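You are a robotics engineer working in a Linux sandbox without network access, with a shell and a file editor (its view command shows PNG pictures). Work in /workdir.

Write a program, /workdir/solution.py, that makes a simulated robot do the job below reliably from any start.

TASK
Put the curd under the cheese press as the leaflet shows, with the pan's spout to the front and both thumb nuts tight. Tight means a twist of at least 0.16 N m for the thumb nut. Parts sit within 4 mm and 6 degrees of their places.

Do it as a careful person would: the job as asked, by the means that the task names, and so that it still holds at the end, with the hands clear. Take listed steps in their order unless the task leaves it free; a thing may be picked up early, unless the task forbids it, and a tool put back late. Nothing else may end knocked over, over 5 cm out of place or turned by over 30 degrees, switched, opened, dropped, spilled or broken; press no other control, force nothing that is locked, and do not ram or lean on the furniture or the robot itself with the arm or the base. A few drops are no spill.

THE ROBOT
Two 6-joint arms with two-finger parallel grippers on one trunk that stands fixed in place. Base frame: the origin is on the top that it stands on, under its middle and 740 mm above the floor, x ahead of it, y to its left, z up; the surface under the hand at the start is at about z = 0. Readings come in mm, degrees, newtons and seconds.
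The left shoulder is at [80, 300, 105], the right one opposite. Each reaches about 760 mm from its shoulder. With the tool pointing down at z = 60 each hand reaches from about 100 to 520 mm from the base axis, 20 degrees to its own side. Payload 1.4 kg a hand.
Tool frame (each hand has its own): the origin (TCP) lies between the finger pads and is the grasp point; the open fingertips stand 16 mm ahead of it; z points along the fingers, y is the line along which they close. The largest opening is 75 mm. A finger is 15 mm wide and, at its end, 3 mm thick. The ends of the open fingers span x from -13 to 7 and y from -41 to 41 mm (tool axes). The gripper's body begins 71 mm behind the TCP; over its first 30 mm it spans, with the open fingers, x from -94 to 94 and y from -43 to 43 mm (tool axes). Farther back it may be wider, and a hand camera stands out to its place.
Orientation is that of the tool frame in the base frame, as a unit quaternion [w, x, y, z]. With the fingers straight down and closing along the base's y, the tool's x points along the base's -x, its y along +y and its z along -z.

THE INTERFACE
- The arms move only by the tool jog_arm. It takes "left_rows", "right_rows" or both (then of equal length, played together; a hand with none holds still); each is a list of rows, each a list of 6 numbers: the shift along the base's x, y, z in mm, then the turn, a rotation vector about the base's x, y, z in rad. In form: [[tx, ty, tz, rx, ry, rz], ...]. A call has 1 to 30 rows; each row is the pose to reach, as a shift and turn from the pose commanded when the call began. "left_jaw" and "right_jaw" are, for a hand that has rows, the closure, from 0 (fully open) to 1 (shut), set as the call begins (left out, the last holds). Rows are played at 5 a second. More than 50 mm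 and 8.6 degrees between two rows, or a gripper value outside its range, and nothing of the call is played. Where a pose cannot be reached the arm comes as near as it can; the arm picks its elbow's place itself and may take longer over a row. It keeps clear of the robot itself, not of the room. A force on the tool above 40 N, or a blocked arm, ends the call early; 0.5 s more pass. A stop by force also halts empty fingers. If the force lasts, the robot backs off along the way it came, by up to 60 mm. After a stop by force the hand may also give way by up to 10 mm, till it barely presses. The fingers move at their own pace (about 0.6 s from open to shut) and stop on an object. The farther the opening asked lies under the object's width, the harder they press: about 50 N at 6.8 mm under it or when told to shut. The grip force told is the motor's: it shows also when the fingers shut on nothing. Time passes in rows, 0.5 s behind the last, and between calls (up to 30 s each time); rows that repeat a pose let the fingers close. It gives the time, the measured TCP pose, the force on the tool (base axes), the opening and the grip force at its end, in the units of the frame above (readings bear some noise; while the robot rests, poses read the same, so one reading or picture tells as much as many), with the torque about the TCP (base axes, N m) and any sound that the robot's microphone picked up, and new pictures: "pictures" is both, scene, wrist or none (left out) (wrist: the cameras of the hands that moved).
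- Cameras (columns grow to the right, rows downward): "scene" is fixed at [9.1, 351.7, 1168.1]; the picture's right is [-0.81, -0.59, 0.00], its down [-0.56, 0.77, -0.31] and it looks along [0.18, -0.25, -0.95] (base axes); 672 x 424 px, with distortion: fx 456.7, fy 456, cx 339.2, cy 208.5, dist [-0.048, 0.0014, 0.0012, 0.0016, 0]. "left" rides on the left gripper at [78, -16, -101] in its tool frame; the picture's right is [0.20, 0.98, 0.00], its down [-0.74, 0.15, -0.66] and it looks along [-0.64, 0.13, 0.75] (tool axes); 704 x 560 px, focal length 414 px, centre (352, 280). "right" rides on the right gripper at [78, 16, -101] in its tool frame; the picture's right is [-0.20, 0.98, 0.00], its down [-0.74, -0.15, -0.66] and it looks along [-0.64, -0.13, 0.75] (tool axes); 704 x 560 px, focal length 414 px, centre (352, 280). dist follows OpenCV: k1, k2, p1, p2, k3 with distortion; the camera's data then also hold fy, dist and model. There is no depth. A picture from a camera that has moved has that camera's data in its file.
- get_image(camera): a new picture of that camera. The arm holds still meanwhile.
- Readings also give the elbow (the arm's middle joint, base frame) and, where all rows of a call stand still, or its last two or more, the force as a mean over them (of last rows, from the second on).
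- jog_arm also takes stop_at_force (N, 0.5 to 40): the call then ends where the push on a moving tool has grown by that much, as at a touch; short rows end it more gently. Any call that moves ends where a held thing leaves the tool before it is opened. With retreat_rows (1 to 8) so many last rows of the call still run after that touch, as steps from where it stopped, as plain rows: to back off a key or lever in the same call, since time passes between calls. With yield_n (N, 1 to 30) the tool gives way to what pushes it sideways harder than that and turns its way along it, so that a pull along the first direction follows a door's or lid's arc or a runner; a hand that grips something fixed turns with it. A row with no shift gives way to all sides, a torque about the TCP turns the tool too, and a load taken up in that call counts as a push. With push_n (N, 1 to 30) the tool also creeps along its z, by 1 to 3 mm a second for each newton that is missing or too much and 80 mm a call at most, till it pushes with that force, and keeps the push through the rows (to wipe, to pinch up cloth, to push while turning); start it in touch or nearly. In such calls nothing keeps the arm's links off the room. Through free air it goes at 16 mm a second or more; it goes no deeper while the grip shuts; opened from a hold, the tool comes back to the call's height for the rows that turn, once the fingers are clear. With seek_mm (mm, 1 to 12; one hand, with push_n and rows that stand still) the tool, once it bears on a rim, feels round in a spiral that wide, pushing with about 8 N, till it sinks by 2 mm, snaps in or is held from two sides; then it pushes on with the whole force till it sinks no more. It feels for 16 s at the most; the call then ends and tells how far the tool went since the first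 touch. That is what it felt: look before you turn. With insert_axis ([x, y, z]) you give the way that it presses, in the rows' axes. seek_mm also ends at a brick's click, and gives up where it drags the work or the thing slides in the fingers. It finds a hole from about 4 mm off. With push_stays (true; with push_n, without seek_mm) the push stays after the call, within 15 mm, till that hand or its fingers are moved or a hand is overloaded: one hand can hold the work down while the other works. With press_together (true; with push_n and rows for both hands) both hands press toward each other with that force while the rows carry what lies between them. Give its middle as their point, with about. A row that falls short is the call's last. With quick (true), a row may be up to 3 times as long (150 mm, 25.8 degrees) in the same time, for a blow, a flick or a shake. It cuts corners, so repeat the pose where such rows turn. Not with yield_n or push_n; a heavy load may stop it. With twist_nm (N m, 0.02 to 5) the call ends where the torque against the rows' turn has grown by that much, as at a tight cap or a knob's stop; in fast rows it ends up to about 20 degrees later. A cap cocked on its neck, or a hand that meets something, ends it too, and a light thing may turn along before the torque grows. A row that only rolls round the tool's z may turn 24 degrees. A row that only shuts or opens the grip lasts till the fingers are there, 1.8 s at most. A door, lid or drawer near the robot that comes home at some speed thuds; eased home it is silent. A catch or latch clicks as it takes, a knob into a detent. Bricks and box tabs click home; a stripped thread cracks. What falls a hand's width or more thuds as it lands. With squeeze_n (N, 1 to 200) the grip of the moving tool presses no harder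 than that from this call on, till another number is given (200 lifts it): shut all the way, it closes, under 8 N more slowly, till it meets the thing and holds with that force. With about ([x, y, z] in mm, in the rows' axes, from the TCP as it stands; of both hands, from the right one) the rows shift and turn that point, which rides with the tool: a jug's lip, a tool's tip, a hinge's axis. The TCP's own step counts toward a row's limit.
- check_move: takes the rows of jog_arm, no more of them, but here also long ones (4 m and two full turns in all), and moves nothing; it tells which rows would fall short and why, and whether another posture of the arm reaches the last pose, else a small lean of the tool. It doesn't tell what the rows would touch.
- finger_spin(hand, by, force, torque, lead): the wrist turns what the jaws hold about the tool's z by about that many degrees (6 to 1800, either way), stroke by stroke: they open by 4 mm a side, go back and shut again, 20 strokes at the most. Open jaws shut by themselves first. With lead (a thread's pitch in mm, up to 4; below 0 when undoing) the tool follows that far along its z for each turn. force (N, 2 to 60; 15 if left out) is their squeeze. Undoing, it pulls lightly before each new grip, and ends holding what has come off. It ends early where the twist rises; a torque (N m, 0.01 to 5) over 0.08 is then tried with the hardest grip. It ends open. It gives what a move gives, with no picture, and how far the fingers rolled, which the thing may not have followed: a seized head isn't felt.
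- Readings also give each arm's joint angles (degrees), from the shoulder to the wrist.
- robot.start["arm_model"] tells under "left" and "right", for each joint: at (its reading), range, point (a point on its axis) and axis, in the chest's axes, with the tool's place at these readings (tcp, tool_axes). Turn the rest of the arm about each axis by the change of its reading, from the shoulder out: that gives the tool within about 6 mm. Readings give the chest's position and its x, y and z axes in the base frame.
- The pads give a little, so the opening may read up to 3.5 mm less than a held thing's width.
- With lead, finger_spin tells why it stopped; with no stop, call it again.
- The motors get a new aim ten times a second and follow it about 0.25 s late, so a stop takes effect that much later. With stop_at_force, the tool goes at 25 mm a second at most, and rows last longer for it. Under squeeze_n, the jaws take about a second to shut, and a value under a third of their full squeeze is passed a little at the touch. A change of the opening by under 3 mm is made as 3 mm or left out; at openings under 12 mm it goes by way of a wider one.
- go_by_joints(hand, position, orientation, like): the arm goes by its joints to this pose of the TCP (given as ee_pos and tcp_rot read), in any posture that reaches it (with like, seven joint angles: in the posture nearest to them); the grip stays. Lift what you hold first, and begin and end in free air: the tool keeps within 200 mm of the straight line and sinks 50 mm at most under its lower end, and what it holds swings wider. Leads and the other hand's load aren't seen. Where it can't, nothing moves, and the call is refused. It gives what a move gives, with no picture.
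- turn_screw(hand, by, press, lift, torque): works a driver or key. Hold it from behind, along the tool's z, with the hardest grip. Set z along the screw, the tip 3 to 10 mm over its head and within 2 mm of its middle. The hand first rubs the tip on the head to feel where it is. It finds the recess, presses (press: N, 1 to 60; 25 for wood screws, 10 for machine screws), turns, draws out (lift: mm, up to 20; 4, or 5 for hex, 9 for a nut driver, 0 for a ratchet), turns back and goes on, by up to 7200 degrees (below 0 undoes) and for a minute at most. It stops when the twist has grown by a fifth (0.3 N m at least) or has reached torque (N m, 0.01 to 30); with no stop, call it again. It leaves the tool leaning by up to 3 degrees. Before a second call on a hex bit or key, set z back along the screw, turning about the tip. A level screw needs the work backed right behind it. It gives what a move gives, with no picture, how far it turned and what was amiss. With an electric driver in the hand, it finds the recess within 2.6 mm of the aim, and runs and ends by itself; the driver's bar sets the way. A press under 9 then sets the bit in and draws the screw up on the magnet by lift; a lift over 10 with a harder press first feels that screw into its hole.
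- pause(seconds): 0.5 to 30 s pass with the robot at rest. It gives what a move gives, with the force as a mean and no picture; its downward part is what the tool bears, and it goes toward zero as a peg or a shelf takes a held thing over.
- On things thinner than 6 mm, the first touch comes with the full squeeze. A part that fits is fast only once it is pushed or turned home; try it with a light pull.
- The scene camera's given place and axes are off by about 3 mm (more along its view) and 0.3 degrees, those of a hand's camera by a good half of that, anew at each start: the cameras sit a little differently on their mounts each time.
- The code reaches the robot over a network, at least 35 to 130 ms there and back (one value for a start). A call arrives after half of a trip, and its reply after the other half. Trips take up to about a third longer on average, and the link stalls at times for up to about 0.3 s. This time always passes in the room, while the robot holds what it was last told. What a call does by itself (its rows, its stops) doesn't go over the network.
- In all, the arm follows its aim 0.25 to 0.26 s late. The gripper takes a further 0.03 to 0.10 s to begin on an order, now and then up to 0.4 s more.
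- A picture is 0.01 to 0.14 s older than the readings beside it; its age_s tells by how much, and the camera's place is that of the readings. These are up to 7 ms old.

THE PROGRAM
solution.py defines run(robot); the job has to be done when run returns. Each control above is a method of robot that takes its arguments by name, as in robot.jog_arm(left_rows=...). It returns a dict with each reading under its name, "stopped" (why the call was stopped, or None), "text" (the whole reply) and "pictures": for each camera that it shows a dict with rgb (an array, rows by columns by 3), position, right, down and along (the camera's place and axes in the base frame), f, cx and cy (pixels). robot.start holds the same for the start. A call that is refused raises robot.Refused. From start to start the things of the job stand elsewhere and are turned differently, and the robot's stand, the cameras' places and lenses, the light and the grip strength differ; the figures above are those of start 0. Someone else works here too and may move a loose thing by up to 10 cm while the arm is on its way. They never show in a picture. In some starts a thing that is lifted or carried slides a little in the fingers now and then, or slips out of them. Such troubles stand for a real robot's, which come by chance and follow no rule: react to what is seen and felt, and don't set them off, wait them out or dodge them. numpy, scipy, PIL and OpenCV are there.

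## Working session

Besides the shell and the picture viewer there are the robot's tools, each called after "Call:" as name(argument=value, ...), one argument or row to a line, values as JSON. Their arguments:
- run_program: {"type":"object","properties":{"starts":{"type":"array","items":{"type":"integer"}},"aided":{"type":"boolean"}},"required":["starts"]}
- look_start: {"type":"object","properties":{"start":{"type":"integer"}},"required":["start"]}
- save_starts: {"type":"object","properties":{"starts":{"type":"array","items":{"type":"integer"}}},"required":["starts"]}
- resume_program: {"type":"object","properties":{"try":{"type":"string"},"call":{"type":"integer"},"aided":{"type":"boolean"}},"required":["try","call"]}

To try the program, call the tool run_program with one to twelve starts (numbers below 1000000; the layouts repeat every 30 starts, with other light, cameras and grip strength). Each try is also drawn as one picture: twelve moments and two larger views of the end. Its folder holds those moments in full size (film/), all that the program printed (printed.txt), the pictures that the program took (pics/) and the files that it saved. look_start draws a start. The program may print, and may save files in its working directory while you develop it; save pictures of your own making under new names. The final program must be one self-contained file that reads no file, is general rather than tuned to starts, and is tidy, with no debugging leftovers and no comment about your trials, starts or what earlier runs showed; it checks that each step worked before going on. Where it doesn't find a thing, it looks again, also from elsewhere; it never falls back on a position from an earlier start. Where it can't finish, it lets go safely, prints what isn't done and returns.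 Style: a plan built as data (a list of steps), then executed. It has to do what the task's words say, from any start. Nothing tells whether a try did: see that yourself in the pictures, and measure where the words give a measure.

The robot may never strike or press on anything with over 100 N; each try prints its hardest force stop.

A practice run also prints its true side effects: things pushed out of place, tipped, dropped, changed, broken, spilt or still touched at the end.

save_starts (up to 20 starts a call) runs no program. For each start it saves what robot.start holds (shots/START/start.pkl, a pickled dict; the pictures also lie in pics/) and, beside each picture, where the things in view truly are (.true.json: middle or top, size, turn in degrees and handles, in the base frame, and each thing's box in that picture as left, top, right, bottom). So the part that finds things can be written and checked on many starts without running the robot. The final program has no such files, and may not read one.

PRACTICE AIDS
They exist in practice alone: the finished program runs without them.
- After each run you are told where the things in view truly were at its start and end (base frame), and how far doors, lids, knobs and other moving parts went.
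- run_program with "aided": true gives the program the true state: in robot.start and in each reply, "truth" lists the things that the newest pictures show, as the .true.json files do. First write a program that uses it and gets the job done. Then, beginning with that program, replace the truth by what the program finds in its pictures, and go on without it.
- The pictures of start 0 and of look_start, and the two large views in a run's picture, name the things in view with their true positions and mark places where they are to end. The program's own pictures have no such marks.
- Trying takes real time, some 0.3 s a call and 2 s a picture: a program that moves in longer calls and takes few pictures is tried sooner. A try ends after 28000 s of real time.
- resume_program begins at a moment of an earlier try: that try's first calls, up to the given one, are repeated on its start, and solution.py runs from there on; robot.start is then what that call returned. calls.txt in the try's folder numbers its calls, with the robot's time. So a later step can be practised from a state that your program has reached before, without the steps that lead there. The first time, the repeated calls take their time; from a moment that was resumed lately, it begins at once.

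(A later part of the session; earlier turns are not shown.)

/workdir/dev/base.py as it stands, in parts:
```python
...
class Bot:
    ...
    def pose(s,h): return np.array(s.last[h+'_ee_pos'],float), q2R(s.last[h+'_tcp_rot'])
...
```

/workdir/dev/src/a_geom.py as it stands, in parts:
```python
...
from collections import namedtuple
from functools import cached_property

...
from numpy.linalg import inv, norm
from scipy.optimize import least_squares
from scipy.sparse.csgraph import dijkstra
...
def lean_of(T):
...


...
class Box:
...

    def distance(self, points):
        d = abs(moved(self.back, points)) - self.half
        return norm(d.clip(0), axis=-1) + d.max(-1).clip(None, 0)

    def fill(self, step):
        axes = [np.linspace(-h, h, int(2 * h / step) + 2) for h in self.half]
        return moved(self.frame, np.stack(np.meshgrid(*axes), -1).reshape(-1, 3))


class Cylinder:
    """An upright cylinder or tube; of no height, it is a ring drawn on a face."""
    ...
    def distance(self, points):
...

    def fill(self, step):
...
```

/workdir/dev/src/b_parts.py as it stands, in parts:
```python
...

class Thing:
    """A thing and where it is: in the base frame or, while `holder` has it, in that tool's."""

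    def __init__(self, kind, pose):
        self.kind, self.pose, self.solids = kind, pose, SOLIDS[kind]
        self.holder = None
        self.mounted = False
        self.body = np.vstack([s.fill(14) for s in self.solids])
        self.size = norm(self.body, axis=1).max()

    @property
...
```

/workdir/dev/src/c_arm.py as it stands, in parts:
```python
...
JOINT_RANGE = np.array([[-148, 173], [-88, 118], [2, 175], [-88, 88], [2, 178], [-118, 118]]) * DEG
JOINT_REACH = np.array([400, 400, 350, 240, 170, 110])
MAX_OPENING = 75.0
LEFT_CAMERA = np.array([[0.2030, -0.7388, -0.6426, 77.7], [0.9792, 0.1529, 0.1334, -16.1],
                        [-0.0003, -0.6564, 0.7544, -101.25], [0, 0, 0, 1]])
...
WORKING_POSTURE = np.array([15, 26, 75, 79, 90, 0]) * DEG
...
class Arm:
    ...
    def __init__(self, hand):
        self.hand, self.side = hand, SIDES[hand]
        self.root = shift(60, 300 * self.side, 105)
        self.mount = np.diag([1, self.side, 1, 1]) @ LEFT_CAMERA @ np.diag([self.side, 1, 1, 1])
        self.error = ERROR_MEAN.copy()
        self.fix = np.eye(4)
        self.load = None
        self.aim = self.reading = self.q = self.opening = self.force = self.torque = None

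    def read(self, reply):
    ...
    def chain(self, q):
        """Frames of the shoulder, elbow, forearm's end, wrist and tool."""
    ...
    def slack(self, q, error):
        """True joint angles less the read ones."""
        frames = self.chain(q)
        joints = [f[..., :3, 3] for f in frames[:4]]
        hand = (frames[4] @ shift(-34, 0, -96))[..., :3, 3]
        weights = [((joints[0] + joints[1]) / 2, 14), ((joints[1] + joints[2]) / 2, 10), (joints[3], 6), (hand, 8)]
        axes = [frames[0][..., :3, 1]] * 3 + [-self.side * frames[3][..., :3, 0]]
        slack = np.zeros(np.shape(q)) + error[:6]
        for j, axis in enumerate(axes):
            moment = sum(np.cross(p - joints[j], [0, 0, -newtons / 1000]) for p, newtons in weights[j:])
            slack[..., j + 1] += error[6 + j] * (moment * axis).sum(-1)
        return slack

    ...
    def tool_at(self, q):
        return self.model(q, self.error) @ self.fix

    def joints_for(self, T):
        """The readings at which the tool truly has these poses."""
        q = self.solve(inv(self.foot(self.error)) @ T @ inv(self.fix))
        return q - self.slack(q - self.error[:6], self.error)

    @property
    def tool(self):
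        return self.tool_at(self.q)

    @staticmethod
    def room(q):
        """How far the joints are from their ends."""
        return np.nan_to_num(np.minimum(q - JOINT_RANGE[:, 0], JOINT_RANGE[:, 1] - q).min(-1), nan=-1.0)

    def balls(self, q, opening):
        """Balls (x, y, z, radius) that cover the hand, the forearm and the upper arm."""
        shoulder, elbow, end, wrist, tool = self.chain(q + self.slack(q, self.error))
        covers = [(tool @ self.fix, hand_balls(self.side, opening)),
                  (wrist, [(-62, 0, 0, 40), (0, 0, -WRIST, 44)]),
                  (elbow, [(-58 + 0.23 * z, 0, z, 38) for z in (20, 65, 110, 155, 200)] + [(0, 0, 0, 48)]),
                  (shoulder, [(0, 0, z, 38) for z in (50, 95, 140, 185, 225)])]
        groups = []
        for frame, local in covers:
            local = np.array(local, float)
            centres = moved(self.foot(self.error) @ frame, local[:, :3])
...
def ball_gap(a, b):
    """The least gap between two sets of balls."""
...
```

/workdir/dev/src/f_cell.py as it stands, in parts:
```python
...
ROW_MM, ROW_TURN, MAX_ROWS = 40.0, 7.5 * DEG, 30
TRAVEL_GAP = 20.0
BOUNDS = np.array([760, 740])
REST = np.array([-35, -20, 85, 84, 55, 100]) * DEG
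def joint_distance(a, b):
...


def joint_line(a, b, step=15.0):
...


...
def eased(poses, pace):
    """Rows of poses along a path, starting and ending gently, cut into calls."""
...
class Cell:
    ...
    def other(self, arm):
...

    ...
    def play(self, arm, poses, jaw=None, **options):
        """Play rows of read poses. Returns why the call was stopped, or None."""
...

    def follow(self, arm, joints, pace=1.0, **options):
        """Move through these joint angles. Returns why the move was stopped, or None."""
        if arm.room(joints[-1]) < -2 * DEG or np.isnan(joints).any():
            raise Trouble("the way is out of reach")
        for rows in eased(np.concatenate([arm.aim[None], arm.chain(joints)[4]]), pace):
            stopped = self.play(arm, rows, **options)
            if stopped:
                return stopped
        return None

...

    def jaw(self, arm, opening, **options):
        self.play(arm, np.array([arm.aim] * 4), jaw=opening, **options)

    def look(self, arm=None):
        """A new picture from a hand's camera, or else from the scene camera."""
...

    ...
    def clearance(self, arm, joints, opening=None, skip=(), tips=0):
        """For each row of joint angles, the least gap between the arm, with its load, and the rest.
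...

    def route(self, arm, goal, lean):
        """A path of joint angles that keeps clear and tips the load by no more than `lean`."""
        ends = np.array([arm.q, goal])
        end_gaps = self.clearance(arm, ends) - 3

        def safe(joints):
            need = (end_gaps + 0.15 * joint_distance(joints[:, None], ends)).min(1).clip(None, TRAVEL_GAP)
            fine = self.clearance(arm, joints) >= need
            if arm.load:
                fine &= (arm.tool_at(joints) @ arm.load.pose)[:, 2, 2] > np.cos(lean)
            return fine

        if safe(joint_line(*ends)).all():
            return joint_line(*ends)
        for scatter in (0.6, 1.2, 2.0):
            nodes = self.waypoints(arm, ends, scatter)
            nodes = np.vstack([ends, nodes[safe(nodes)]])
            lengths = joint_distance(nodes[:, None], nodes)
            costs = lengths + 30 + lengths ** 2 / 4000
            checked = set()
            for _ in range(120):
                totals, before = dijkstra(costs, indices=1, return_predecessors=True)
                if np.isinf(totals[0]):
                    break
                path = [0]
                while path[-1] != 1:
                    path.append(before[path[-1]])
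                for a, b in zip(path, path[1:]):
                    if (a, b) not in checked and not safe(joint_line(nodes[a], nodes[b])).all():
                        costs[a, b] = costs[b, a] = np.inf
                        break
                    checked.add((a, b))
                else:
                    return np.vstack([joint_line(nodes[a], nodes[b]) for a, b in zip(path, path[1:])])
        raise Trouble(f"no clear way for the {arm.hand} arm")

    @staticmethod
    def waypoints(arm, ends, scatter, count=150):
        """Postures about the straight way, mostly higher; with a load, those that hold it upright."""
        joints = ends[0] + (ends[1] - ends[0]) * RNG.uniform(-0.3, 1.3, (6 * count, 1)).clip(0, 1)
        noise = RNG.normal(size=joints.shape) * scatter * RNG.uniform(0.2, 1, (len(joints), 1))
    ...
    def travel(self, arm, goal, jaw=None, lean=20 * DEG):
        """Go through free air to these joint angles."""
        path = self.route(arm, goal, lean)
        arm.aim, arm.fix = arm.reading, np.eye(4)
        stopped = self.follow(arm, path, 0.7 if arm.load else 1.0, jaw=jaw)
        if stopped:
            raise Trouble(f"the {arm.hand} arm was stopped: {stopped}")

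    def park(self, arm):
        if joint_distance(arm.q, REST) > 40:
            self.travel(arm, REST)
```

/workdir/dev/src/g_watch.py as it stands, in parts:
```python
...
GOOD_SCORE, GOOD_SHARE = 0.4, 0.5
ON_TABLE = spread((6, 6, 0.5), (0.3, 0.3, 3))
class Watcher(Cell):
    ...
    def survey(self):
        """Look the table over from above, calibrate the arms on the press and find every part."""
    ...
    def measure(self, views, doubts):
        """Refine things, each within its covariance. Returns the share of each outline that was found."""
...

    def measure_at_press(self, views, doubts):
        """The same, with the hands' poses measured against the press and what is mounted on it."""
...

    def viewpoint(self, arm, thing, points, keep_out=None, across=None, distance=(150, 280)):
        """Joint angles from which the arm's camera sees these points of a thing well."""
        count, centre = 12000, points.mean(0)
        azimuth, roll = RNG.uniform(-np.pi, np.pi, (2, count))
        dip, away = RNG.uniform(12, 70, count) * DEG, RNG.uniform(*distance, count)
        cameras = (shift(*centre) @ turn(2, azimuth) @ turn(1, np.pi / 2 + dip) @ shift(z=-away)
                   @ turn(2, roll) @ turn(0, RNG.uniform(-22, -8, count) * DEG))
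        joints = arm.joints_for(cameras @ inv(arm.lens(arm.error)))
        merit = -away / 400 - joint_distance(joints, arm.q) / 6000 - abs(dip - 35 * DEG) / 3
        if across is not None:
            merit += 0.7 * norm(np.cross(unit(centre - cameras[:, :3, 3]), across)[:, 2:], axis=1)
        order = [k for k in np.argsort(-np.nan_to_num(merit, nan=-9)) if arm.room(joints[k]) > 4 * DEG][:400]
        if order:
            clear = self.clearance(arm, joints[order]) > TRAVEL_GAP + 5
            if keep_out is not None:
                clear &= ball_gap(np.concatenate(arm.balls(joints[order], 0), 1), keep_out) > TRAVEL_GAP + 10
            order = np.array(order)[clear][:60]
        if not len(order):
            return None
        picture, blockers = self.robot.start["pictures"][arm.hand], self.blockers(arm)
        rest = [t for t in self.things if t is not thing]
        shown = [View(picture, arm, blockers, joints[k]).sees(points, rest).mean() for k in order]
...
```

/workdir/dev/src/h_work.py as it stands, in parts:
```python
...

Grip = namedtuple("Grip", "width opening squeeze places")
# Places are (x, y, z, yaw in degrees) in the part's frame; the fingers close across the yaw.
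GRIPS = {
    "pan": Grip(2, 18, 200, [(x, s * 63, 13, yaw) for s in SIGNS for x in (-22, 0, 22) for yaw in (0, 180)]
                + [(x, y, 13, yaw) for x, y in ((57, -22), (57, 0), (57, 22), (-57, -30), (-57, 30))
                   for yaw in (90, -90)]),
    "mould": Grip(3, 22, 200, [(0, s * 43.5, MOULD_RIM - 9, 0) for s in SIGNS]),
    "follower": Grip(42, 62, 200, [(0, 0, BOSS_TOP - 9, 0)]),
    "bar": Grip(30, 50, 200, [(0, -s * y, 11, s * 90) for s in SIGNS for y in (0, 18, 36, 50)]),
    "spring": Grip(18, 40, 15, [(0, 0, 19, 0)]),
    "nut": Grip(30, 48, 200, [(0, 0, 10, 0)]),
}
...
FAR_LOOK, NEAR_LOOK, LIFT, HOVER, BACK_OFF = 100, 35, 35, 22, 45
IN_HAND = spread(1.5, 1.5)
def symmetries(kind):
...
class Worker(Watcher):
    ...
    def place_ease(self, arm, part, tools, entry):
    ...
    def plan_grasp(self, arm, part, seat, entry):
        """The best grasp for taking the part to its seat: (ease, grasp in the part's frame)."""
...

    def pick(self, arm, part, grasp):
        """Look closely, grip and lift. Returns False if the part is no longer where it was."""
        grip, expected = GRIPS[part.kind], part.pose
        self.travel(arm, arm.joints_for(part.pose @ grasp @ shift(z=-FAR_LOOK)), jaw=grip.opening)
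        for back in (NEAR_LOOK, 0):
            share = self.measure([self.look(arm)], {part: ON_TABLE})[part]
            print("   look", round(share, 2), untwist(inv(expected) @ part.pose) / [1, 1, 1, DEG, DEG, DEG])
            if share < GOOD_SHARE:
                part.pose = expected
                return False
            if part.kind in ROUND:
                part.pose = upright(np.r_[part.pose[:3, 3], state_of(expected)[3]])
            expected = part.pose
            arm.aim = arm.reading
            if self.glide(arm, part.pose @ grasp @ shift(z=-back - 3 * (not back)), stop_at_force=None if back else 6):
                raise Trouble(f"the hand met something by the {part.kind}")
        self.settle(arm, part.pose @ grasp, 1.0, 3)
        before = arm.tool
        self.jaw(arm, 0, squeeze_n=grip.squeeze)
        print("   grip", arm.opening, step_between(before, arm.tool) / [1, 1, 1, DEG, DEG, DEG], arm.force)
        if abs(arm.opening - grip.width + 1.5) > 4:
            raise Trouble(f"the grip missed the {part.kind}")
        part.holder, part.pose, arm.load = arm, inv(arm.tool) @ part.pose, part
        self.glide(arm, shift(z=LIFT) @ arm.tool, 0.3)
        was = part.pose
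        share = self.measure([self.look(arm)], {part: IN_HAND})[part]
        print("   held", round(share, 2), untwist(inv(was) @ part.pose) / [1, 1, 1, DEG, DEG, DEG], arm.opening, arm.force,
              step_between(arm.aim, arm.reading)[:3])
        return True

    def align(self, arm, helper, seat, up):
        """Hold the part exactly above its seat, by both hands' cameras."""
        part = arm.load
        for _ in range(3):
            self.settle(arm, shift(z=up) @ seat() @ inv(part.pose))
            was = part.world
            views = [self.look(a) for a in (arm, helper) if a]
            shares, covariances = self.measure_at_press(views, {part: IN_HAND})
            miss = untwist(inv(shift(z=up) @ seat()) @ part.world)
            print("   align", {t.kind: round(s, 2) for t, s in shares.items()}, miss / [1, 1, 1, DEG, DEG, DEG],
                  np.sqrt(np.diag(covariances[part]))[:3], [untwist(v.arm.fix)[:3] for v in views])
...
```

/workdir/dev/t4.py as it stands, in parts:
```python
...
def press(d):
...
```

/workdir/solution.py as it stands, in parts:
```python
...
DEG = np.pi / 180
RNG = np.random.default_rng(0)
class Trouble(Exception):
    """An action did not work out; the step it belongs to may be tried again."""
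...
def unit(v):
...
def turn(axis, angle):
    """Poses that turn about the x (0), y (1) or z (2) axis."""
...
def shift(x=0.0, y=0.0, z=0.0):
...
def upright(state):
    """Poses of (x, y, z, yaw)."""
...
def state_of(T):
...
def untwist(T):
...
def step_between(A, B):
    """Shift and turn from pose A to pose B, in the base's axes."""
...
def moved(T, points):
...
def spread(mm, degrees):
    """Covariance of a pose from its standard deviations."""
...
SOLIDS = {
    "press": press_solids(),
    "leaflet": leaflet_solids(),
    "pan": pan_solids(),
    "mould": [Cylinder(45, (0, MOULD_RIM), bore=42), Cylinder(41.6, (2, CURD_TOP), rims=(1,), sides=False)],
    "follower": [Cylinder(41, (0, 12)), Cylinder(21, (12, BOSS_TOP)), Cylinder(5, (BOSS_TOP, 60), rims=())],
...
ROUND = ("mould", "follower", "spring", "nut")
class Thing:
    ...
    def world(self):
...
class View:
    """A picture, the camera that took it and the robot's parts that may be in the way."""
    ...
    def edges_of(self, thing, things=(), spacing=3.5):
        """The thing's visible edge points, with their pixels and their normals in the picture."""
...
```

```bash
cd /workdir/dev; python - <<'E'
import re
p='src/c_arm.py'; s=open(p).read()
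s=s.replace('''MAX_OPENING = 75.0
''','''JOINT_STIFFNESS = np.array([80, 80, 80, 20, 10, 10]) * 1000.0
MAX_OPENING = 75.0
''')
s=s.replace('''        self.fix = np.eye(4)
        self.load = None
''','''        self.fix, self.trim = np.eye(4), np.zeros(6)
        self.load, self.bearing = None, 0.0
''')
s=s.replace('''    @property
    def tool(self):
        return self.tool_at(self.q)
''','''    @property
    def tool(self):
        return self.tool_at(self.q)

    def command(self, q):
        """The aim that brings the soft joints to these readings while they bear the load."""
        if self.load:
            probes = q[..., None, :] + 1e-5 * np.vstack([np.zeros(6), np.eye(6)])
            heights = (self.chain(probes)[4] @ self.load.pose)[..., 2, 3]
            q = q + self.bearing * (heights[..., 1:] - heights[..., :1]) / 1e-5 / JOINT_STIFFNESS
        return self.chain(q + self.trim)[4]
''')
open(p,'w').write(s)
p='src/f_cell.py'; s=open(p).read()
a=s.index('    def follow('); b=s.index('    def jaw(')
s=s[:a]+'''    def aims(self, arm, joints):
        if np.any(arm.room(joints) < -2 * DEG):
            raise Trouble(f"the way is out of the {arm.hand} arm's reach")
        return arm.command(joints)

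    def follow(self, arm, aims, pace, **options):
        for rows in eased(np.concatenate([arm.aim[None], aims]), pace):
            stopped = self.play(arm, rows, **options)
            if stopped:
                raise Trouble(f"the {arm.hand} arm was stopped: {stopped}")

    def glide(self, arm, pose, pace=0.5, **options):
        """Move the aim straight to where it should bring the tool to a true pose."""
        self.follow(arm, self.aims(arm, arm.joints_for(pose))[None], pace, **options)

    def settle(self, arm, pose, within=0.7, tries=5):
        """Bring the tool itself to a true pose in free air, trimming the aim against joint friction."""
        self.glide(arm, pose)
        for _ in range(tries):
            miss = step_between(arm.tool, pose)
            if norm(miss * [1, 1, 0.5, 40, 40, 60]) < within:
                break
            arm.trim = (arm.trim + 0.7 * (arm.joints_for(pose) - arm.q)).clip(-MAX_TRIM, MAX_TRIM)
            self.glide(arm, pose)
        return _

'''+s[b:]
s=s.replace('''        arm.aim, arm.fix = arm.reading, np.eye(4)
        stopped = self.follow(arm, path, 0.7 if arm.load else 1.0, jaw=jaw)
        if stopped:
            raise Trouble(f"the {arm.hand} arm was stopped: {stopped}")
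''','''        arm.fix, arm.trim = np.eye(4), np.zeros(6)
        if not arm.load:
            arm.aim = arm.reading
        self.follow(arm, self.aims(arm, path[1:]), 0.7 if arm.load else 1.0, jaw=jaw)
''')
s=s.replace('TRAVEL_GAP = 20.0\n','TRAVEL_GAP, MAX_TRIM = 20.0, 1.5 * DEG\n')
open(p,'w').write(s)
E
cat > x_log.py <<'E'

import pickle, time, os, sys
np.set_printoptions(precision=2,suppress=True,linewidth=200)
U=np.array([1,1,1,DEG,DEG,DEG])
class Logged:
    def __init__(s,robot):
        s._r=robot; s.start=robot.start; s.Refused=robot.Refused; s.log=[('start',{},robot.start)]; s.n=0
    def __getattr__(s,name):
        def f(**k):
            o=getattr(s._r,name)(**k); s.n+=1
            s.log.append((name,k,{a:b for a,b in o.items() if a!='pictures'})); return o
        return f
    def save(s): pickle.dump(s.log,open('log.pkl','wb'))
def draw(v,things,z=2,col=(0,0,255),occ=None):
    im=cv2.resize(v.rgb[...,::-1],None,fx=z,fy=z,interpolation=cv2.INTER_CUBIC)
    for t in things:
        for u in v.edges_of(t,things if occ is None else occ)[1]:
            cv2.circle(im,tuple(np.round(((u+.5)*z-.5)*8).astype(int)),7,col,-1,cv2.LINE_AA,3)
    return im
class _P(pickle.Pickler):
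    def persistent_id(s,o):
        if isinstance(o,Logged): return ('robot',)
        if isinstance(o,type) and globals().get(o.__name__) is o and o.__module__==__name__: return ('class',o.__name__)
        for k,v in SOLIDS.items():
            if o is v: return ('solids',k)
class _U(pickle.Unpickler):
    def persistent_load(s,i): return s.robot if i[0]=='robot' else globals()[i[1]] if i[0]=='class' else SOLIDS[i[1]]
def dump(o,f):
    with open(f,'wb') as h: _P(h).dump(o)
def load(f,robot=None):
    u=_U(open(f,'rb')); u.robot=robot; return u.load()
def checkpoint(w,name):
    w.calls=w.robot.n; dump(w,f'ck{w.robot.n:04d}_{name}.pkl')
def debug(c,views,name=''):
    n=c.robot.n
    cv2.imwrite(f'dbg{n:04d}{name}.jpg',np.hstack([draw(v,c.things)[:880][::-1,::-1] for v in views]))
    slim=[]
    for v in views:
        u=View.__new__(View); u.__dict__={k:x for k,x in v.__dict__.items() if k not in('colours','level','busy')}; u.responses={}; slim.append(u)
    dump((c,slim),f'views{n:04d}{name}.pkl')
def begin(robot,cls):
    robot=Logged(robot)
    if RESUME:
        w=load(RESUME,robot); robot.n=w.calls; return w
    return cls(robot)
E
cat > build.py <<'E'
"""build.py [extra files...] [checkpoint.pkl]: concatenate src + extras into solution.py"""
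import glob,sys,os
ck=[a for a in sys.argv[1:] if a.endswith('.pkl')]; ex=[a for a in sys.argv[1:] if a.endswith('.py')]
parts=[open(f).read() for f in sorted(glob.glob('/workdir/dev/src/*.py'))+ex]
if ex: parts.append(f'\nRESUME={os.path.abspath(ck[0]) if ck else None!r}\n')
open('/workdir/solution.py','w').write(''.join(parts).rstrip()+'\n')
E
python - <<'E'
p='/workdir/dev/src/h_work.py'; s=open(p).read()
a=s.index('    def pick(')
s=s[:a]+'''    def pick(self, arm, part, grasp):
        """Look closely, grip and lift. Returns False if the part is no longer where it was."""
        grip, expected = GRIPS[part.kind], part.pose
        self.travel(arm, arm.joints_for(part.pose @ grasp @ shift(z=-FAR_LOOK)), jaw=grip.opening)
        for back in (NEAR_LOOK, 0):
            views = [self.look(arm)]
            share = self.measure(views, {part: ON_TABLE})[part]
            debug(self, views, 'pick')
            print("   look", round(share, 2), untwist(inv(expected) @ part.pose) / U)
            if share < GOOD_SHARE:
                part.pose = expected
                return False
            if part.kind in ROUND:
                part.pose = upright(np.r_[part.pose[:3, 3], state_of(expected)[3]])
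            expected = part.pose
            if back:
                self.glide(arm, part.pose @ grasp @ shift(z=-back))
        self.settle(arm, part.pose @ grasp, 1.2, 2)
        before = arm.tool
        self.jaw(arm, 0, squeeze_n=grip.squeeze)
        print("   grip", arm.opening, step_between(before, part.pose @ grasp) / U, step_between(before, arm.tool) / U, arm.force)
        if abs(arm.opening - grip.width + 1.5) > 4:
            raise Trouble(f"the grip missed the {part.kind}")
        part.holder, part.pose, arm.load, arm.bearing = arm, inv(arm.tool) @ part.pose, part, grip.weight
        up = shift(z=LIFT) @ arm.tool
        self.glide(arm, up, 0.3)
        was = part.pose
        views = [self.look(arm)]
        share = self.measure(views, {part: IN_HAND})[part]
        debug(self, views, 'held')
        print("   held", round(share, 2), untwist(inv(was) @ part.pose) / U, arm.opening, arm.force, step_between(up, arm.tool) / U)
        return True

    def align(self, arm, helper, place):
        """Hold the part exactly at a place in free air, by both hands' cameras."""
        part = arm.load
        for _ in range(3):
            n = self.settle(arm, place @ inv(part.pose), 1.5, 3)
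            was = part.world
            views = [self.look(a) for a in (arm, helper) if a]
            shares, covariances = self.measure_at_press(views, {part: IN_HAND})
            change = untwist(inv(was) @ part.world)
            print("   align", n, {t.kind: round(float(s), 2) for t, s in shares.items()}, change / U, [untwist(v.arm.fix)[:3] for v in views])
            debug(self, views, 'align')
            if norm(change[:2]) < 0.7:
                break

    def wiggle(self, arm, place, radius, rock):
        """Circle the part about a place, ever wider, and come back."""
        t = np.arange(1, MAX_ROWS - 1)
        size = np.minimum(0.3 + t / 24, (t[-1] - t) / 3).clip(0, 1)
        offsets = upright(np.c_[radius * np.cos(t * 1.05), radius * np.sin(t * 1.05), 0 * t, rock * np.sin(t * 0.67)] * size[:, None])
        self.play(arm, self.aims(arm, arm.joints_for(place @ offsets @ inv(arm.load.pose))))

    def lower(self, arm, mouth, seat):
        """Lead the part in at the mouth of its guide and down to its seat. Returns whether it got there."""
        part = arm.load
        rock = 0 if part.kind in ROUND else 1.3 * DEG

        def height():
            return part.world[2, 3]

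        def report(name, place):
            print("     ", name, untwist(inv(place) @ part.world) / U, arm.force)

        for radius in (2.5, 4, 6):
            n = self.settle(arm, mouth @ shift(z=3) @ inv(part.pose), 0.8)
            report(f'hover {n}', mouth)
            self.glide(arm, mouth @ shift(z=-7) @ inv(part.pose), 0.1)
            report('in', mouth)
            if height() > mouth[2, 3] - 3:
                self.wiggle(arm, mouth @ shift(z=-7), radius, rock)
                report('wiggled', mouth)
            if height() < mouth[2, 3] - 3:
                break
        else:
            return False
        for _ in range(12):
            place = seat @ shift(z=max(height() - seat[2, 3] - 14, -5))
            before = height()
            self.glide(arm, place @ inv(part.pose), 0.15)
            report('down', seat)
            if height() > max(place[2, 3] + 5, seat[2, 3] + 1.5):
                self.wiggle(arm, place, 3, rock)
                report('wiggled', seat)
            if height() < seat[2, 3] + 1.5:
                return True
            if height() > before - 1:
                return False
        return False

    def put(self, arm, seat, mouth):
        part, helper, entry = arm.load, self.other(arm), mouth[2, 3] - seat[2, 3]
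        turns = symmetries(part.kind)
        tools = seat @ turns @ inv(part.pose)
        ease = self.place_ease(arm, part, tools, entry)
        away = np.nan_to_num(joint_distance(arm.joints_for(tools), WORKING_POSTURE))
        best = (ease - away / 4000).argmax()
        seat, mouth = seat @ turns[best], mouth @ turns[best]
        print("   place ease", ease[best])
        above = shift(z=entry + HOVER) @ tools[best]
        self.travel(arm, arm.joints_for(above))
        course = arm.joints_for(np.array([above, tools[best], tools[best] @ shift(z=-BACK_OFF)]))
        keep_out = np.concatenate(arm.balls(course, GRIPS[part.kind].opening), 1).reshape(-1, 4)
        points = moved(shift(z=4) @ mouth, part.body)
        sight = unit(seat[:3, 3] - (above @ arm.mount)[:3, 3])
        posture = self.viewpoint(helper, part, points, keep_out, sight)
        self.travel(helper, posture, jaw=0)
        self.align(arm, helper, mouth @ shift(z=7))
        checkpoint(self, 'aligned')
        print("   lowered", self.lower(arm, mouth, seat))
        arm.bearing = -1.0
        self.glide(arm, arm.tool)
        print("   rest", untwist(inv(seat) @ part.world) / U, arm.force)
        if part.kind == 'nut':
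            return
        before = arm.tool
        self.jaw(arm, GRIPS[part.kind].opening, squeeze_n=200)
        print("   open", step_between(before, arm.tool) / U)
        part.pose, part.holder, arm.load = before @ part.pose, None, None
        self.glide(arm, arm.tool @ shift(z=-BACK_OFF))
        views = [self.look(a) for a in (arm, helper)]
        shares, covariances = self.measure_at_press(views, {part: spread(2, 1.5)})
        debug(self, views, 'end')
        print("   end", {t.kind: round(float(s), 2) for t, s in shares.items()}, untwist(inv(seat) @ part.pose) / U)
        part.mounted = True
        self.park(helper)

'''
s=s.replace('"width opening squeeze places"','"width opening squeeze weight places"')
for k,w in (('2, 18, 200',2.4),('3, 22, 200',4.8),('42, 62, 200',1.2),('30, 50, 200',1.0),('18, 40, 15',0.1),('30, 48, 200',0.4)):
    s=s.replace(f'Grip({k},',f'Grip({k}, {w},')
s=s.replace('Grip(2, 18, 200, 2.4, [(x, s * 63, 13, yaw)','Grip(2, 14, 200, 2.4, [(x, s * 63, 13, yaw)')
open(p,'w').write(s)
p='/workdir/dev/src/g_watch.py'; s=open(p).read()
s=s.replace('distance=(150, 280)','distance=(150, 340)').replace('count, centre = 12000','count, centre = 30000')
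s=s.replace('''@ turn(2, roll) @ turn(0, RNG.uniform(-22, -8, count) * DEG))''','''@ turn(2, roll) @ turn(0, RNG.uniform(-22, -6, count) * DEG)
                   @ turn(1, RNG.uniform(-18, 18, count) * DEG))''')
a=s.index('        order = [k for k in'); b=s.index('        picture, blockers =')
s=s[:a]+'''        reached = np.flatnonzero(arm.room(joints) > 4 * DEG)
        order = []
        for batch in np.array_split(reached[np.argsort(-merit[reached])], len(reached) // 150 + 1):
            if len(batch) and len(order) < 60:
                clear = self.clearance(arm, joints[batch]) > TRAVEL_GAP + 5
                if keep_out is not None:
                    clear &= ball_gap(np.concatenate(arm.balls(joints[batch], 0), 1), keep_out) > TRAVEL_GAP + 10
                order += list(batch[clear])
        order = order[:80]
        if not order:
            return None
'''+s[b:]
open(p,'w').write(s)
E
cat > x_run.py <<'E'

def run(robot):
    w=begin(robot,Worker); t0=time.process_time()
    try:
        if not w.press: w.survey(); w.done=0; print('survey',time.process_time()-t0)
        get=lambda k:[t for t in w.things if t.kind==k and not t.mounted][0]
        on=lambda k:[t for t in w.things if t.kind==k and t.mounted][0]
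        for kind,y,z,entry,guide in (('pan',0,20,7,None),('mould',0,22,5,'pan'),('follower',0,77,27,'mould'),('bar',0,125,71,None),('spring',95,145,51,None),('spring',-95,145,51,None))[w.done:]:
            for a in w.arms: w.park(a)
            checkpoint(w,kind)
            part=get(kind); S=w.press.pose@shift(0,y,z); M=S@shift(z=entry)
            if guide: M[:2,3]=on(guide).pose[:2,3]
            plans=[w.plan_grasp(a,part,S,entry) for a in w.arms]; k=int(np.argmax([p[0]-p[1][2,2]*.5 for p in plans])); arm=w.arms[k]
            print(kind,arm.hand,[round(float(p[0]),2) for p in plans],'tilt',round(np.arccos(-plans[k][1][2,2])/DEG),plans[k][1][:3,3],round(time.process_time()-t0))
            assert w.pick(arm,part,plans[k][1])
            w.put(arm,S,M); w.done+=1
        for a in w.arms: w.park(a)
        checkpoint(w,'nut')
    finally: w.robot.save()
E
python build.py x_log.py x_run.py; python -c "exec(open('/workdir/solution.py').read())"
```

```text
(no output)
```

Call:
run_program(
  starts=[0],
)

```text
start 0: the program crashed; ended at 124 s after 46 calls; force stops 0; side effects: press tray is still touched; picture: runs/014_start0/film.png
truly, at the start (base frame, mm): whey pan middle [357.0, 241.0, 10.0], turned -58.0 degrees; curd mould middle [451.0, -131.0, 41.0], turned -114.0 degrees; wooden follower middle [467.0, -289.0, 32.0], turned 40.0 degrees; cross bar middle [406.0, 459.0, 10.0], turned 156.0 degrees; coil spring middle [155.0, -105.0, 15.0], turned -171.0 degrees; coil spring middle [262.0, -212.0, 15.0], turned -6.0 degrees; thumb nut middle [213.0, 364.0, 7.0], turned 73.0 degrees; thumb nut middle [338.0, 365.0, 7.0], turned 90.0 degrees; leaflet middle [642.0, 8.0, 133.0], turned -87.0 degrees
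truly, at the end (base frame, mm): whey pan middle [359.0, 241.0, 38.0], turned -58.0 degrees; curd mould middle [451.0, -131.0, 41.0], turned -114.0 degrees; wooden follower middle [467.0, -289.0, 32.0], turned 40.0 degrees; cross bar middle [406.0, 459.0, 10.0], turned 156.0 degrees; coil spring middle [155.0, -105.0, 15.0], turned -171.0 degrees; coil spring middle [262.0, -212.0, 15.0], turned -6.0 degrees; thumb nut middle [213.0, 364.0, 7.0], turned 73.0 degrees; thumb nut middle [338.0, 365.0, 7.0], turned 90.0 degrees; leaflet middle [642.0, 8.0, 133.0], turned -87.0 degrees
survey 29.048238148
pan left [0.72, -0.99] tilt 5 [57.   22.87 22.96] 29
   look 0.71 [-0.73  0.48 -0.95  0.14 -0.08  0.06]
   look 0.61 [-0.74  0.28 -0.18 -0.   -0.05  0.07]
   grip 2.6 [-0.03 -0.66 -1.01 -0.37  0.04  0.06] [-0.4   0.1   0.09 -0.05  0.16  0.25] [1.2 0.2 0.2]
   held 0.6 [-0.69 -1.14 -1.93 -0.53  1.22 -0.6 ] 2.6 [ 0.4  0.2 -3. ] [ 0.86  0.37 -6.24  0.22  0.67 -0.01]
   place ease 0.7164594624609877
Traceback (most recent call last):
  File "solution.py", line 1427, in run
    w.put(arm,S,M); w.done+=1
    ~~~~~^^^^^^^^^
  File "solution.py", line 1340, in put
    self.travel(arm, arm.joints_for(above))
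    ~~~~~~~~~~~^^^^^^^^^^^^^^^^^^^^^^^^^^^^
  File "solution.py", line 1063, in travel
    path = self.route(arm, goal, lean)
  File "solution.py", line 1044, in route
    raise Trouble(f"no clear way for the {arm.hand} arm")
<run_path>.Trouble: no clear way for the left arm
```

```bash
cd /workdir/dev; cat >> lib.py <<'E'
_d=draw; exec(open('/workdir/dev/x_log.py').read()); draw=_d
def ld(pat,k=-1): return load(sorted(glob.glob('/workdir/runs/'+pat))[k])
E
cat > t27.py <<'E'
exec(open('lib.py').read())
w,views=ld('014_start0/views*held.pkl'); arm=w.arms[0]; part=arm.load
print(part.world, lean_of(part.world)/DEG, arm.q/DEG)
seat=w.press.pose@shift(z=20); goal=arm.joints_for(shift(z=29)@seat@inv(part.pose)); print(goal/DEG, w.clearance(arm,np.array([arm.q,goal])))
L=joint_line(arm.q,goal); print(w.clearance(arm,L))
for k in range(5):
    t=time.time()
    try: r=w.route(arm,goal,20*DEG); print(len(r),time.time()-t)
    except Trouble as e: print(e,time.time()-t)
E
python t27.py
```

```text
[[  0.86  -0.52   0.02 369.27]
 [  0.52   0.86   0.01 245.57]
 [ -0.03   0.     1.    25.29]
 [  0.     0.     0.     1.  ]] 1.569722611857169 [  4.69  21.91  94.65  61.93  87.11 -51.38]
[ 48.23  37.34  64.56  74.2   88.12 -39.  ] [23.51 18.95]
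[23.51 24.82 26.11 27.37 22.16 15.35 13.12 13.73 14.46 15.5  15.96 11.5   8.76  2.91 -2.05  2.55  0.24  1.72 -1.46 -1.75 -0.09 -0.28  1.26  0.33  9.83 17.99 18.95]
48 9.43233847618103
no clear way for the left arm 16.34111452102661
no clear way for the left arm 15.338382720947266
43 9.408004760742188
45 9.056037902832031
```

```bash
cd /workdir/dev; python - <<'E'
p='src/a_geom.py'; s=open(p).read()
s=s.replace('from functools import cached_property','from functools import cache, cached_property').replace('from scipy.optimize','from scipy.ndimage import map_coordinates\nfrom scipy.optimize')
open(p,'w').write(s)
p='src/b_parts.py'; s=open(p).read()
s=s.replace('''

class Thing:''','''FIELD_STEP, FIELD_MARGIN = 5.0, 60.0


@cache
def body_of(kind):
    """A hundred points spread over a kind of thing."""
    points = np.vstack([solid.fill(8) for solid in SOLIDS[kind]])
    chosen, gaps = [], norm(points, axis=1) + 1000
    for _ in range(100):
        chosen.append(points[gaps.argmax()])
        gaps = np.minimum(gaps, norm(points - chosen[-1], axis=1))
    return np.array(chosen)


@cache
def field_of(kind):
    """Distances to a kind of thing on a grid around it, and the grid's corners."""
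    low, high = body_of(kind).min(0) - FIELD_MARGIN, body_of(kind).max(0) + FIELD_MARGIN
    axes = [np.arange(a, b + FIELD_STEP, FIELD_STEP) for a, b in zip(low, high)]
    grid = np.stack(np.meshgrid(*axes, indexing="ij"), -1)
    return np.min([solid.distance(grid) for solid in SOLIDS[kind]], axis=0), low, high


class Thing:''')
s=s.replace('''        self.body = np.vstack([s.fill(14) for s in self.solids])
''','''        self.body = body_of(kind)
''')
a=s.index('    def distance(self, points):')
s=s[:a]+'''    def distance(self, points):
        field, low, high = field_of(self.kind)
        local = moved(inv(self.world), points.reshape(-1, 3))
        inside = local.clip(low, high)
        beyond = norm(local - inside, axis=1)
        d, near = np.full(len(local), FIELD_MARGIN), beyond < FIELD_MARGIN
        d[near] = map_coordinates(field, (inside[near] - low).T / FIELD_STEP, order=1, mode="nearest")
        return np.where(beyond > 0, np.hypot(d, beyond), d).reshape(points.shape[:-1])

'''
open(p,'w').write(s)
p='src/f_cell.py'; s=open(p).read()
a=s.index('    def route('); b=s.index('    def park(')
s=s[:a]+'''    def route(self, arm, goal, lean):
        """Corners of a path of joint angles that keeps clear and tips the load by no more than `lean`."""
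        ends = np.array([arm.q, goal])
        end_gaps = self.clearance(arm, ends) - 3

        def safe(joints, gap):
            need = (end_gaps + 0.1 * joint_distance(joints[:, None], ends)).min(1).clip(None, gap)
            fine = self.clearance(arm, joints) >= need
            if arm.load:
                fine &= (arm.tool_at(joints) @ arm.load.pose)[:, 2, 2] > np.cos(lean)
            return fine

        if safe(joint_line(*ends), TRAVEL_GAP).all():
            return ends
        for scatter, gap in ((0.6, TRAVEL_GAP), (1.2, TRAVEL_GAP), (0.6, 13), (1.2, 13), (2.0, 10), (0.8, 8)):
            nodes = self.waypoints(arm, ends, scatter)
            nodes = np.vstack([ends, nodes[safe(nodes, gap)]])
            lengths = joint_distance(nodes[:, None], nodes)
            costs = lengths + 30 + lengths ** 2 / 2000
            checked = set()
            for _ in range(250):
                totals, before = dijkstra(costs, indices=1, return_predecessors=True)
                if np.isinf(totals[0]):
                    break
                path = [0]
                while path[-1] != 1:
                    path.append(before[path[-1]])
                for a, b in zip(path, path[1:]):
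                    if (a, b) not in checked and not safe(joint_line(nodes[a], nodes[b]), gap).all():
                        costs[a, b] = costs[b, a] = np.inf
                        break
                    checked.add((a, b))
                else:
                    return nodes[path]
        raise Trouble(f"no clear way for the {arm.hand} arm")

    @staticmethod
    def waypoints(arm, ends, scatter, count=130):
        """Postures straight away from both ends, and others about the way between them, mostly higher."""
        tools = arm.tool_at(ends)[:, None]
        exits = [shift(x, 0, z) @ tools for x in (-150, -100, -50, 0, 70, 140) for z in (0, 30, 70, 120) if x or z]
        exits = arm.joints_for(np.concatenate(exits + [tools @ shift(z=-np.array([40, 90]))], 1)).reshape(-1, 6)
        joints = ends[0] + (ends[1] - ends[0]) * RNG.uniform(-0.3, 1.3, (6 * count, 1)).clip(0, 1)
        noise = RNG.normal(size=joints.shape) * scatter * RNG.uniform(0.2, 1, (len(joints), 1))
        if arm.load:
            poses = arm.tool_at(joints) @ arm.load.pose
            places = poses[:, :3, 3] + noise[:, :3] * [80, 80, 60] + [0, 0, 40]
            poses = upright(np.c_[places, np.arctan2(poses[:, 1, 0], poses[:, 0, 0]) + noise[:, 3] * 0.5])
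            joints = arm.joints_for(poses @ inv(arm.load.pose))
        else:
            joints = joints + (noise * [20, 15, 15, 20, 15, 25] + [0, -12, 0, 0, 0, 0]) * DEG
        joints = np.vstack([exits, joints])
        joints[:, 3] = joints[:, 3].clip(None, JOINT_RANGE[3, 1] - 3 * DEG)
        return joints[arm.room(joints) > 2 * DEG][:len(exits) + count]

    def travel(self, arm, goal, jaw=None, lean=20 * DEG):
        """Go through free air to these joint angles, the slower the less room there is."""
        corners = self.route(arm, goal, lean)
        arm.fix, arm.trim = np.eye(4), np.zeros(6)
        if not arm.load:
            arm.aim = arm.reading
        for a, b in zip(corners, corners[1:]):
            line = joint_line(a, b)
            pace = np.clip(self.clearance(arm, line).min() / 40, 0.3, 0.7 if arm.load else 1.0)
            self.follow(arm, self.aims(arm, line[1:]), pace, jaw=jaw)

'''+s[b:]
open(p,'w').write(s)
E
sed -i 's/^print(part.world.*/for t in w.things: t.body=body_of(t.kind)/' t27.py; python t27.py
```

```text
[ 48.23  37.34  64.56  74.2   88.12 -39.  ] [23.61 18.99]
[23.61 24.92 26.21 27.47 28.32 20.44 14.88 14.21 15.21 16.12 17.03 14.74  9.02  4.49 -0.4   4.53  0.65  2.95  2.75 -0.92  4.4   2.5   1.88  0.76 11.16 20.12 18.99]
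3 12.702165603637695
4 5.390088319778442
4 10.364467859268188
4 10.15039873123169
4 10.062859535217285
```

```bash
cd /workdir/dev; cat > t28.py <<'E'
exec(open('lib.py').read())
import cProfile,pstats
w,views=ld('014_start0/views*held.pkl'); arm=w.arms[0]; part=arm.load
for t in w.things: t.body=body_of(t.kind)
seat=w.press.pose@shift(z=20); goal=arm.joints_for(shift(z=29)@seat@inv(part.pose))
w.clearance(arm,goal[None])
pr=cProfile.Profile(); pr.enable(); r=w.route(arm,goal,20*DEG); pr.disable()
pstats.Stats(pr).sort_stats('cumtime').print_stats(14)
for q in r: print(state_of(arm.tool_at(q)@part.pose),q/DEG)
for a,b in zip(r,r[1:]): print(w.clearance(arm,joint_line(a,b)).min())
print([(t.kind,t.pose[:2,3]) for t in w.things])
E
python t28.py | cut -c1-220 | grep -v '^$'
```

```text
         11241526 function calls (11240322 primitive calls) in 13.263 seconds
   Ordered by: cumulative time
   List reduced from 248 to 14 due to restriction <14>
   ncalls  tottime  percall  cumtime  percall filename:lineno(function)
        1    0.119    0.119   13.263   13.263 /workdir/dev/src/f_cell.py:122(route)
     1367    0.028    0.000   12.389    0.009 /workdir/dev/src/f_cell.py:127(safe)
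     1368    0.158    0.000   11.013    0.008 /workdir/dev/src/f_cell.py:104(clearance)
     5491    0.169    0.000    3.437    0.001 /workdir/dev/src/c_arm.py:89(slack)
     2736    0.107    0.000    3.324    0.001 /workdir/dev/src/c_arm.py:136(balls)
    12312    0.717    0.000    3.211    0.000 /workdir/dev/src/b_parts.py:106(distance)
     4104    2.425    0.001    2.858    0.001 /workdir/dev/src/c_arm.py:154(ball_gap)
     2745    0.007    0.000    2.527    0.001 /workdir/dev/src/c_arm.py:111(tool_at)
     2745    0.017    0.000    2.520    0.001 /workdir/dev/src/c_arm.py:105(model)
    21964    0.058    0.000    2.092    0.000 {built-in method builtins.sum}
    76874    0.119    0.000    2.034    0.000 /workdir/dev/src/c_arm.py:98(<genexpr>)
    10972    0.300    0.000    1.982    0.000 /workdir/dev/src/c_arm.py:64(chain)
     1368    0.006    0.000    1.570    0.001 /workdir/dev/src/c_arm.py:150(cover)
[369.27 245.57  25.29   0.54] [  4.69  21.91  94.65  61.93  87.11 -51.38]
[463.46  96.61  37.79   1.04] [20.07 45.56 53.75 76.75 90.78 -7.31]
[296.86 -21.49  49.19  -0.  ] [ 48.23  37.34  64.56  74.2   88.12 -39.  ]
14.42368057204429
14.264949059884746
[('press', array([296.89, -21.51])), ('leaflet', array([644.83,   6.28])), ('mould', array([ 452.44, -132.48])), ('bar', array([408.81, 459.05])), ('follower', array([ 468.95, -290.95])), ('pan', array([-22.47, -57.9 ]))
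```

```bash
cd /workdir/dev; python - <<'E'
p='src/f_cell.py'; s=open(p).read()
a=s.index('        def safe(joints, gap):'); b=s.index('        raise Trouble(f"no clear way')
s=s[:a]+'''        def lack(joints, gap):
            need = (end_gaps + 0.1 * joint_distance(joints[:, None], ends)).min(1).clip(None, gap)
            lacking = need - self.clearance(arm, joints)
            if arm.load:
                leans = np.arccos((arm.tool_at(joints) @ arm.load.pose)[:, 2, 2].clip(-1, 1))
                lacking = np.maximum(lacking, 100 * (leans - lean))
            return lacking

        if lack(joint_line(*ends), TRAVEL_GAP).max() <= 0:
            return ends
        for scatter, gap in ((0.7, TRAVEL_GAP), (1.3, TRAVEL_GAP), (0.7, 14), (1.3, 14), (2.0, 10), (0.8, 8)):
            nodes = self.waypoints(arm, ends, scatter)
            nodes = np.vstack([ends, nodes[lack(nodes, gap) <= 0]])
            lengths = joint_distance(nodes[:, None], nodes) + 1e-6
            costs = lengths + 30 + lengths ** 2 / 2000
            for _ in range(100):
                totals, before = dijkstra(costs, indices=1, return_predecessors=True)
                if np.isinf(totals[0]):
                    break
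                path = [0]
                while path[-1] != 1:
                    path.append(before[path[-1]])
                lines = [joint_line(nodes[a], nodes[b]) for a, b in zip(path, path[1:])]
                lacks = np.split(lack(np.vstack(lines), gap), np.cumsum([len(line) for line in lines]))
                if np.concatenate(lacks).max() <= 0:
                    return nodes[path]
                for line, lacking in zip(lines, lacks):
                    if lacking.max() > 0:
                        away = joint_distance(nodes, line[lacking.argmax()]) ** 2
                        along = ((away[:, None] - away + lengths ** 2) / (2 * lengths)).clip(0, lengths)
                        passing = away[:, None] - along * (away[:, None] - away + lengths ** 2) / lengths + along ** 2
                        costs[passing < (5 + 1.5 * lacking.max()) ** 2] = np.inf
'''+s[b:]
s=s.replace('scatter, count=130','scatter, count=200').replace('* [80, 80, 60] + [0, 0, 40]','* [80, 80, 60] + [0, 0, 50]')
open(p,'w').write(s)
p='src/c_arm.py'; s=open(p).read()
s=s.replace('''            moment = sum(np.cross(p - joints[j], [0, 0, -newtons / 1000]) for p, newtons in weights[j:])
            slack[..., j + 1] += error[6 + j] * (moment * axis).sum(-1)
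''','''            lever = sum((p - joints[j]) * newtons / 1000 for p, newtons in weights[j:])
            slack[..., j + 1] += error[6 + j] * (lever[..., 0] * axis[..., 1] - lever[..., 1] * axis[..., 0])
''')
open(p,'w').write(s)
E
python t27.py; python t28.py | cut -c1-220 | grep -v '^$' | tail -12
```

```text
[ 48.23  37.34  64.56  74.2   88.12 -39.  ] [23.61 18.99]
[23.61 24.92 26.21 27.47 28.32 20.44 14.88 14.21 15.21 16.12 17.03 14.74  9.02  4.49 -0.4   4.53  0.65  2.95  2.75 -0.92  4.4   2.5   1.88  0.76 11.16 20.12 18.99]
4 0.4042782783508301
6 0.4219381809234619
4 0.3777756690979004
4 0.17877984046936035
4 0.3274991512298584
       43    0.000    0.000    0.032    0.001 /workdir/dev/src/c_arm.py:105(model)
      213    0.002    0.000    0.023    0.000 /workdir/dev/src/c_arm.py:102(foot)
[369.27 245.57  25.29   0.54] [  4.69  21.91  94.65  61.93  87.11 -51.38]
[397.35 141.89  74.04   0.37] [ 20.2   32.13  67.83  76.74  88.   -45.66]
[397.45  -7.91 117.51   0.2 ] [ 37.52  44.92  35.42  85.    88.31 -37.85]
[296.86 -21.49  49.19  -0.  ] [ 48.23  37.34  64.56  74.2   88.12 -39.  ]
23.610897862767388
22.772474731501077
18.991462806856873
[('press', array([296.89, -21.51])), ('leaflet', array([644.83,   6.28])), ('mould', array([ 452.44, -132.48])), ('bar', array([408.81, 459.05])), ('follower', array([ 468.95, -290.95])), ('pan', array([-22.47, -57.9 ]))
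```

```bash
cd /workdir/dev; python build.py x_log.py x_run.py
```

```text
(no output)
```

Call:
run_program(
  starts=[0],
)

```text
start 0: the program crashed; ended at 526 s after 252 calls; force stops 0; side effects: none; picture: runs/015_start0/film.png
truly, at the start (base frame, mm): whey pan middle [357.0, 241.0, 10.0], turned -58.0 degrees; curd mould middle [451.0, -131.0, 41.0], turned -114.0 degrees; wooden follower middle [467.0, -289.0, 32.0], turned 40.0 degrees; cross bar middle [406.0, 459.0, 10.0], turned 156.0 degrees; coil spring middle [155.0, -105.0, 15.0], turned -171.0 degrees; coil spring middle [262.0, -212.0, 15.0], turned -6.0 degrees; thumb nut middle [213.0, 364.0, 7.0], turned 73.0 degrees; thumb nut middle [338.0, 365.0, 7.0], turned 90.0 degrees; leaflet middle [642.0, 8.0, 133.0], turned -87.0 degrees
truly, at the end (base frame, mm): whey pan middle [281.0, -19.0, 32.0], turned -90.0 degrees; curd mould middle [297.0, -13.0, 71.0], turned -68.0 degrees; wooden follower middle [295.0, -17.0, 117.0], turned 108.0 degrees; cross bar middle [296.0, -21.0, 180.0], turned 90.0 degrees; coil spring middle [155.0, -105.0, 15.0], turned -171.0 degrees; coil spring middle [262.0, -212.0, 15.0], turned -6.0 degrees; thumb nut middle [213.0, 364.0, 7.0], turned 73.0 degrees; thumb nut middle [338.0, 365.0, 7.0], turned 90.0 degrees
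  ] [ 0.2 -2.   6.3]
      in [ 0.93 -1.44  8.6  -1.19 -1.4  -0.03] [ 0.4 -3.2 12. ]
      wiggled [-0.01 -0.97  8.54 -1.17 -1.55 -0.03] [-0.7 -2.4 10.1]
      hover 4 [ 0.87 -2.08  9.08 -0.81 -0.68 -0.05] [-0.4 -1.1  7.7]
      in [ 0.25 -1.36  8.63 -1.1  -1.46 -0.02] [-1.1 -2.2 11.4]
      wiggled [-0.58 -0.64  8.24 -1.19 -1.5  -0.45] [-1.9 -2.6 10.3]
   lowered False
   rest [ 8.63 -2.67 35.65 -1.19 -1.5  -0.45] [ 0.3 -0.3  7.6]
   open [ -5.05  -3.22 -12.57  -1.88   2.37  -0.11]
   end {'mould': 0.59, 'pan': 0.73, 'follower': 0.21, 'press': 0.81} [ 6.67 -0.74 35.04 -1.76 -0.67 -0.46]
bar left [0.23, -4.94] tilt 35 [-0.   23.74 19.19] 35
   look 1.0 [-1.25  1.5   0.48  0.16 -0.04  0.48]
   look 1.0 [-1.47 -0.81  0.17  0.11 -0.   -0.22]
   grip 29.4 [ 0.54 -0.7   0.12 -0.07  0.08 -0.08] [ 0.11 -0.5  -0.51  0.17  0.3   0.01] [0.4 0.3 2.1]
   held 1.0 [ 0.01  0.48  0.24 -0.03 -0.44  0.15] 29.4 [ 0.9  0.2 -0.9] [-0.71 -1.48 -3.6  -0.44  0.83 -0.06]
   place ease 0.20936111467961563
   align 1 {'mould': 0.7, 'follower': 0.13, 'pan': 0.83, 'bar': 0.96, 'press': 0.87} [ 0.95  0.34 -0.05 -0.02 -0.22  0.05] [array([ 0.35,  0.89, -0.22]), array([-0.47,  0.33,  0.35])]
   align 0 {'mould': 0.68, 'follower': 0.17, 'pan': 0.85, 'bar': 0.96, 'press': 0.87} [ 0.24  0.16 -0.03 -0.01  0.05 -0.03] [array([ 0.5 ,  1.16, -0.29]), array([-0.51,  0.52,  0.48])]
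      hover 3 [-0.53  0.2   3.32 -0.23  0.1  -0.17] [ 0.5  0.3 -1.1]
      in [-0.2  -0.37 -4.53 -0.23  0.1  -0.17] [ 0.3  0.  -0.8]
      down [-0.26 -0.49 53.3   0.03  0.21 -0.12] [ 0.   0.4 -0.7]
      down [ 0.07 -0.2  43.01 -0.29 -0.12 -0.1 ] [ 0.  -0.3  0.9]
      down [ 0.14 -0.49 42.48 -1.12 -0.93  0.06] [0.3 1.9 4.2]
      wiggled [ 0.37 -1.03 42.6  -1.63 -0.79  0.02] [0.5 1.6 3.1]
   lowered False
   rest [ 0.47 -0.74 42.8  -1.63 -0.79  0.02] [ 0.1  0.5 -0.1]
   open [ 0.4  -0.17 -1.5  -0.1  -0.05  0.1 ]
   end {'mould': 0.67, 'follower': 0.18, 'pan': 0.82, 'bar': 0.95, 'press': 0.82} [ 1.55 -0.51 42.77  0.17 -0.86  0.2 ]
spring left [-0.02, -0.33] tilt 40 [-6.43  0.   26.66] 37
   look 0.4 [-3.55  0.25 -0.03 -0.01 -0.   -0.  ]
Traceback (most recent call last):
  File "solution.py", line 1459, in run
    assert w.pick(arm,part,plans[k][1])
           ~~~~~~^^^^^^^^^^^^^^^^^^^^^^
AssertionError
```

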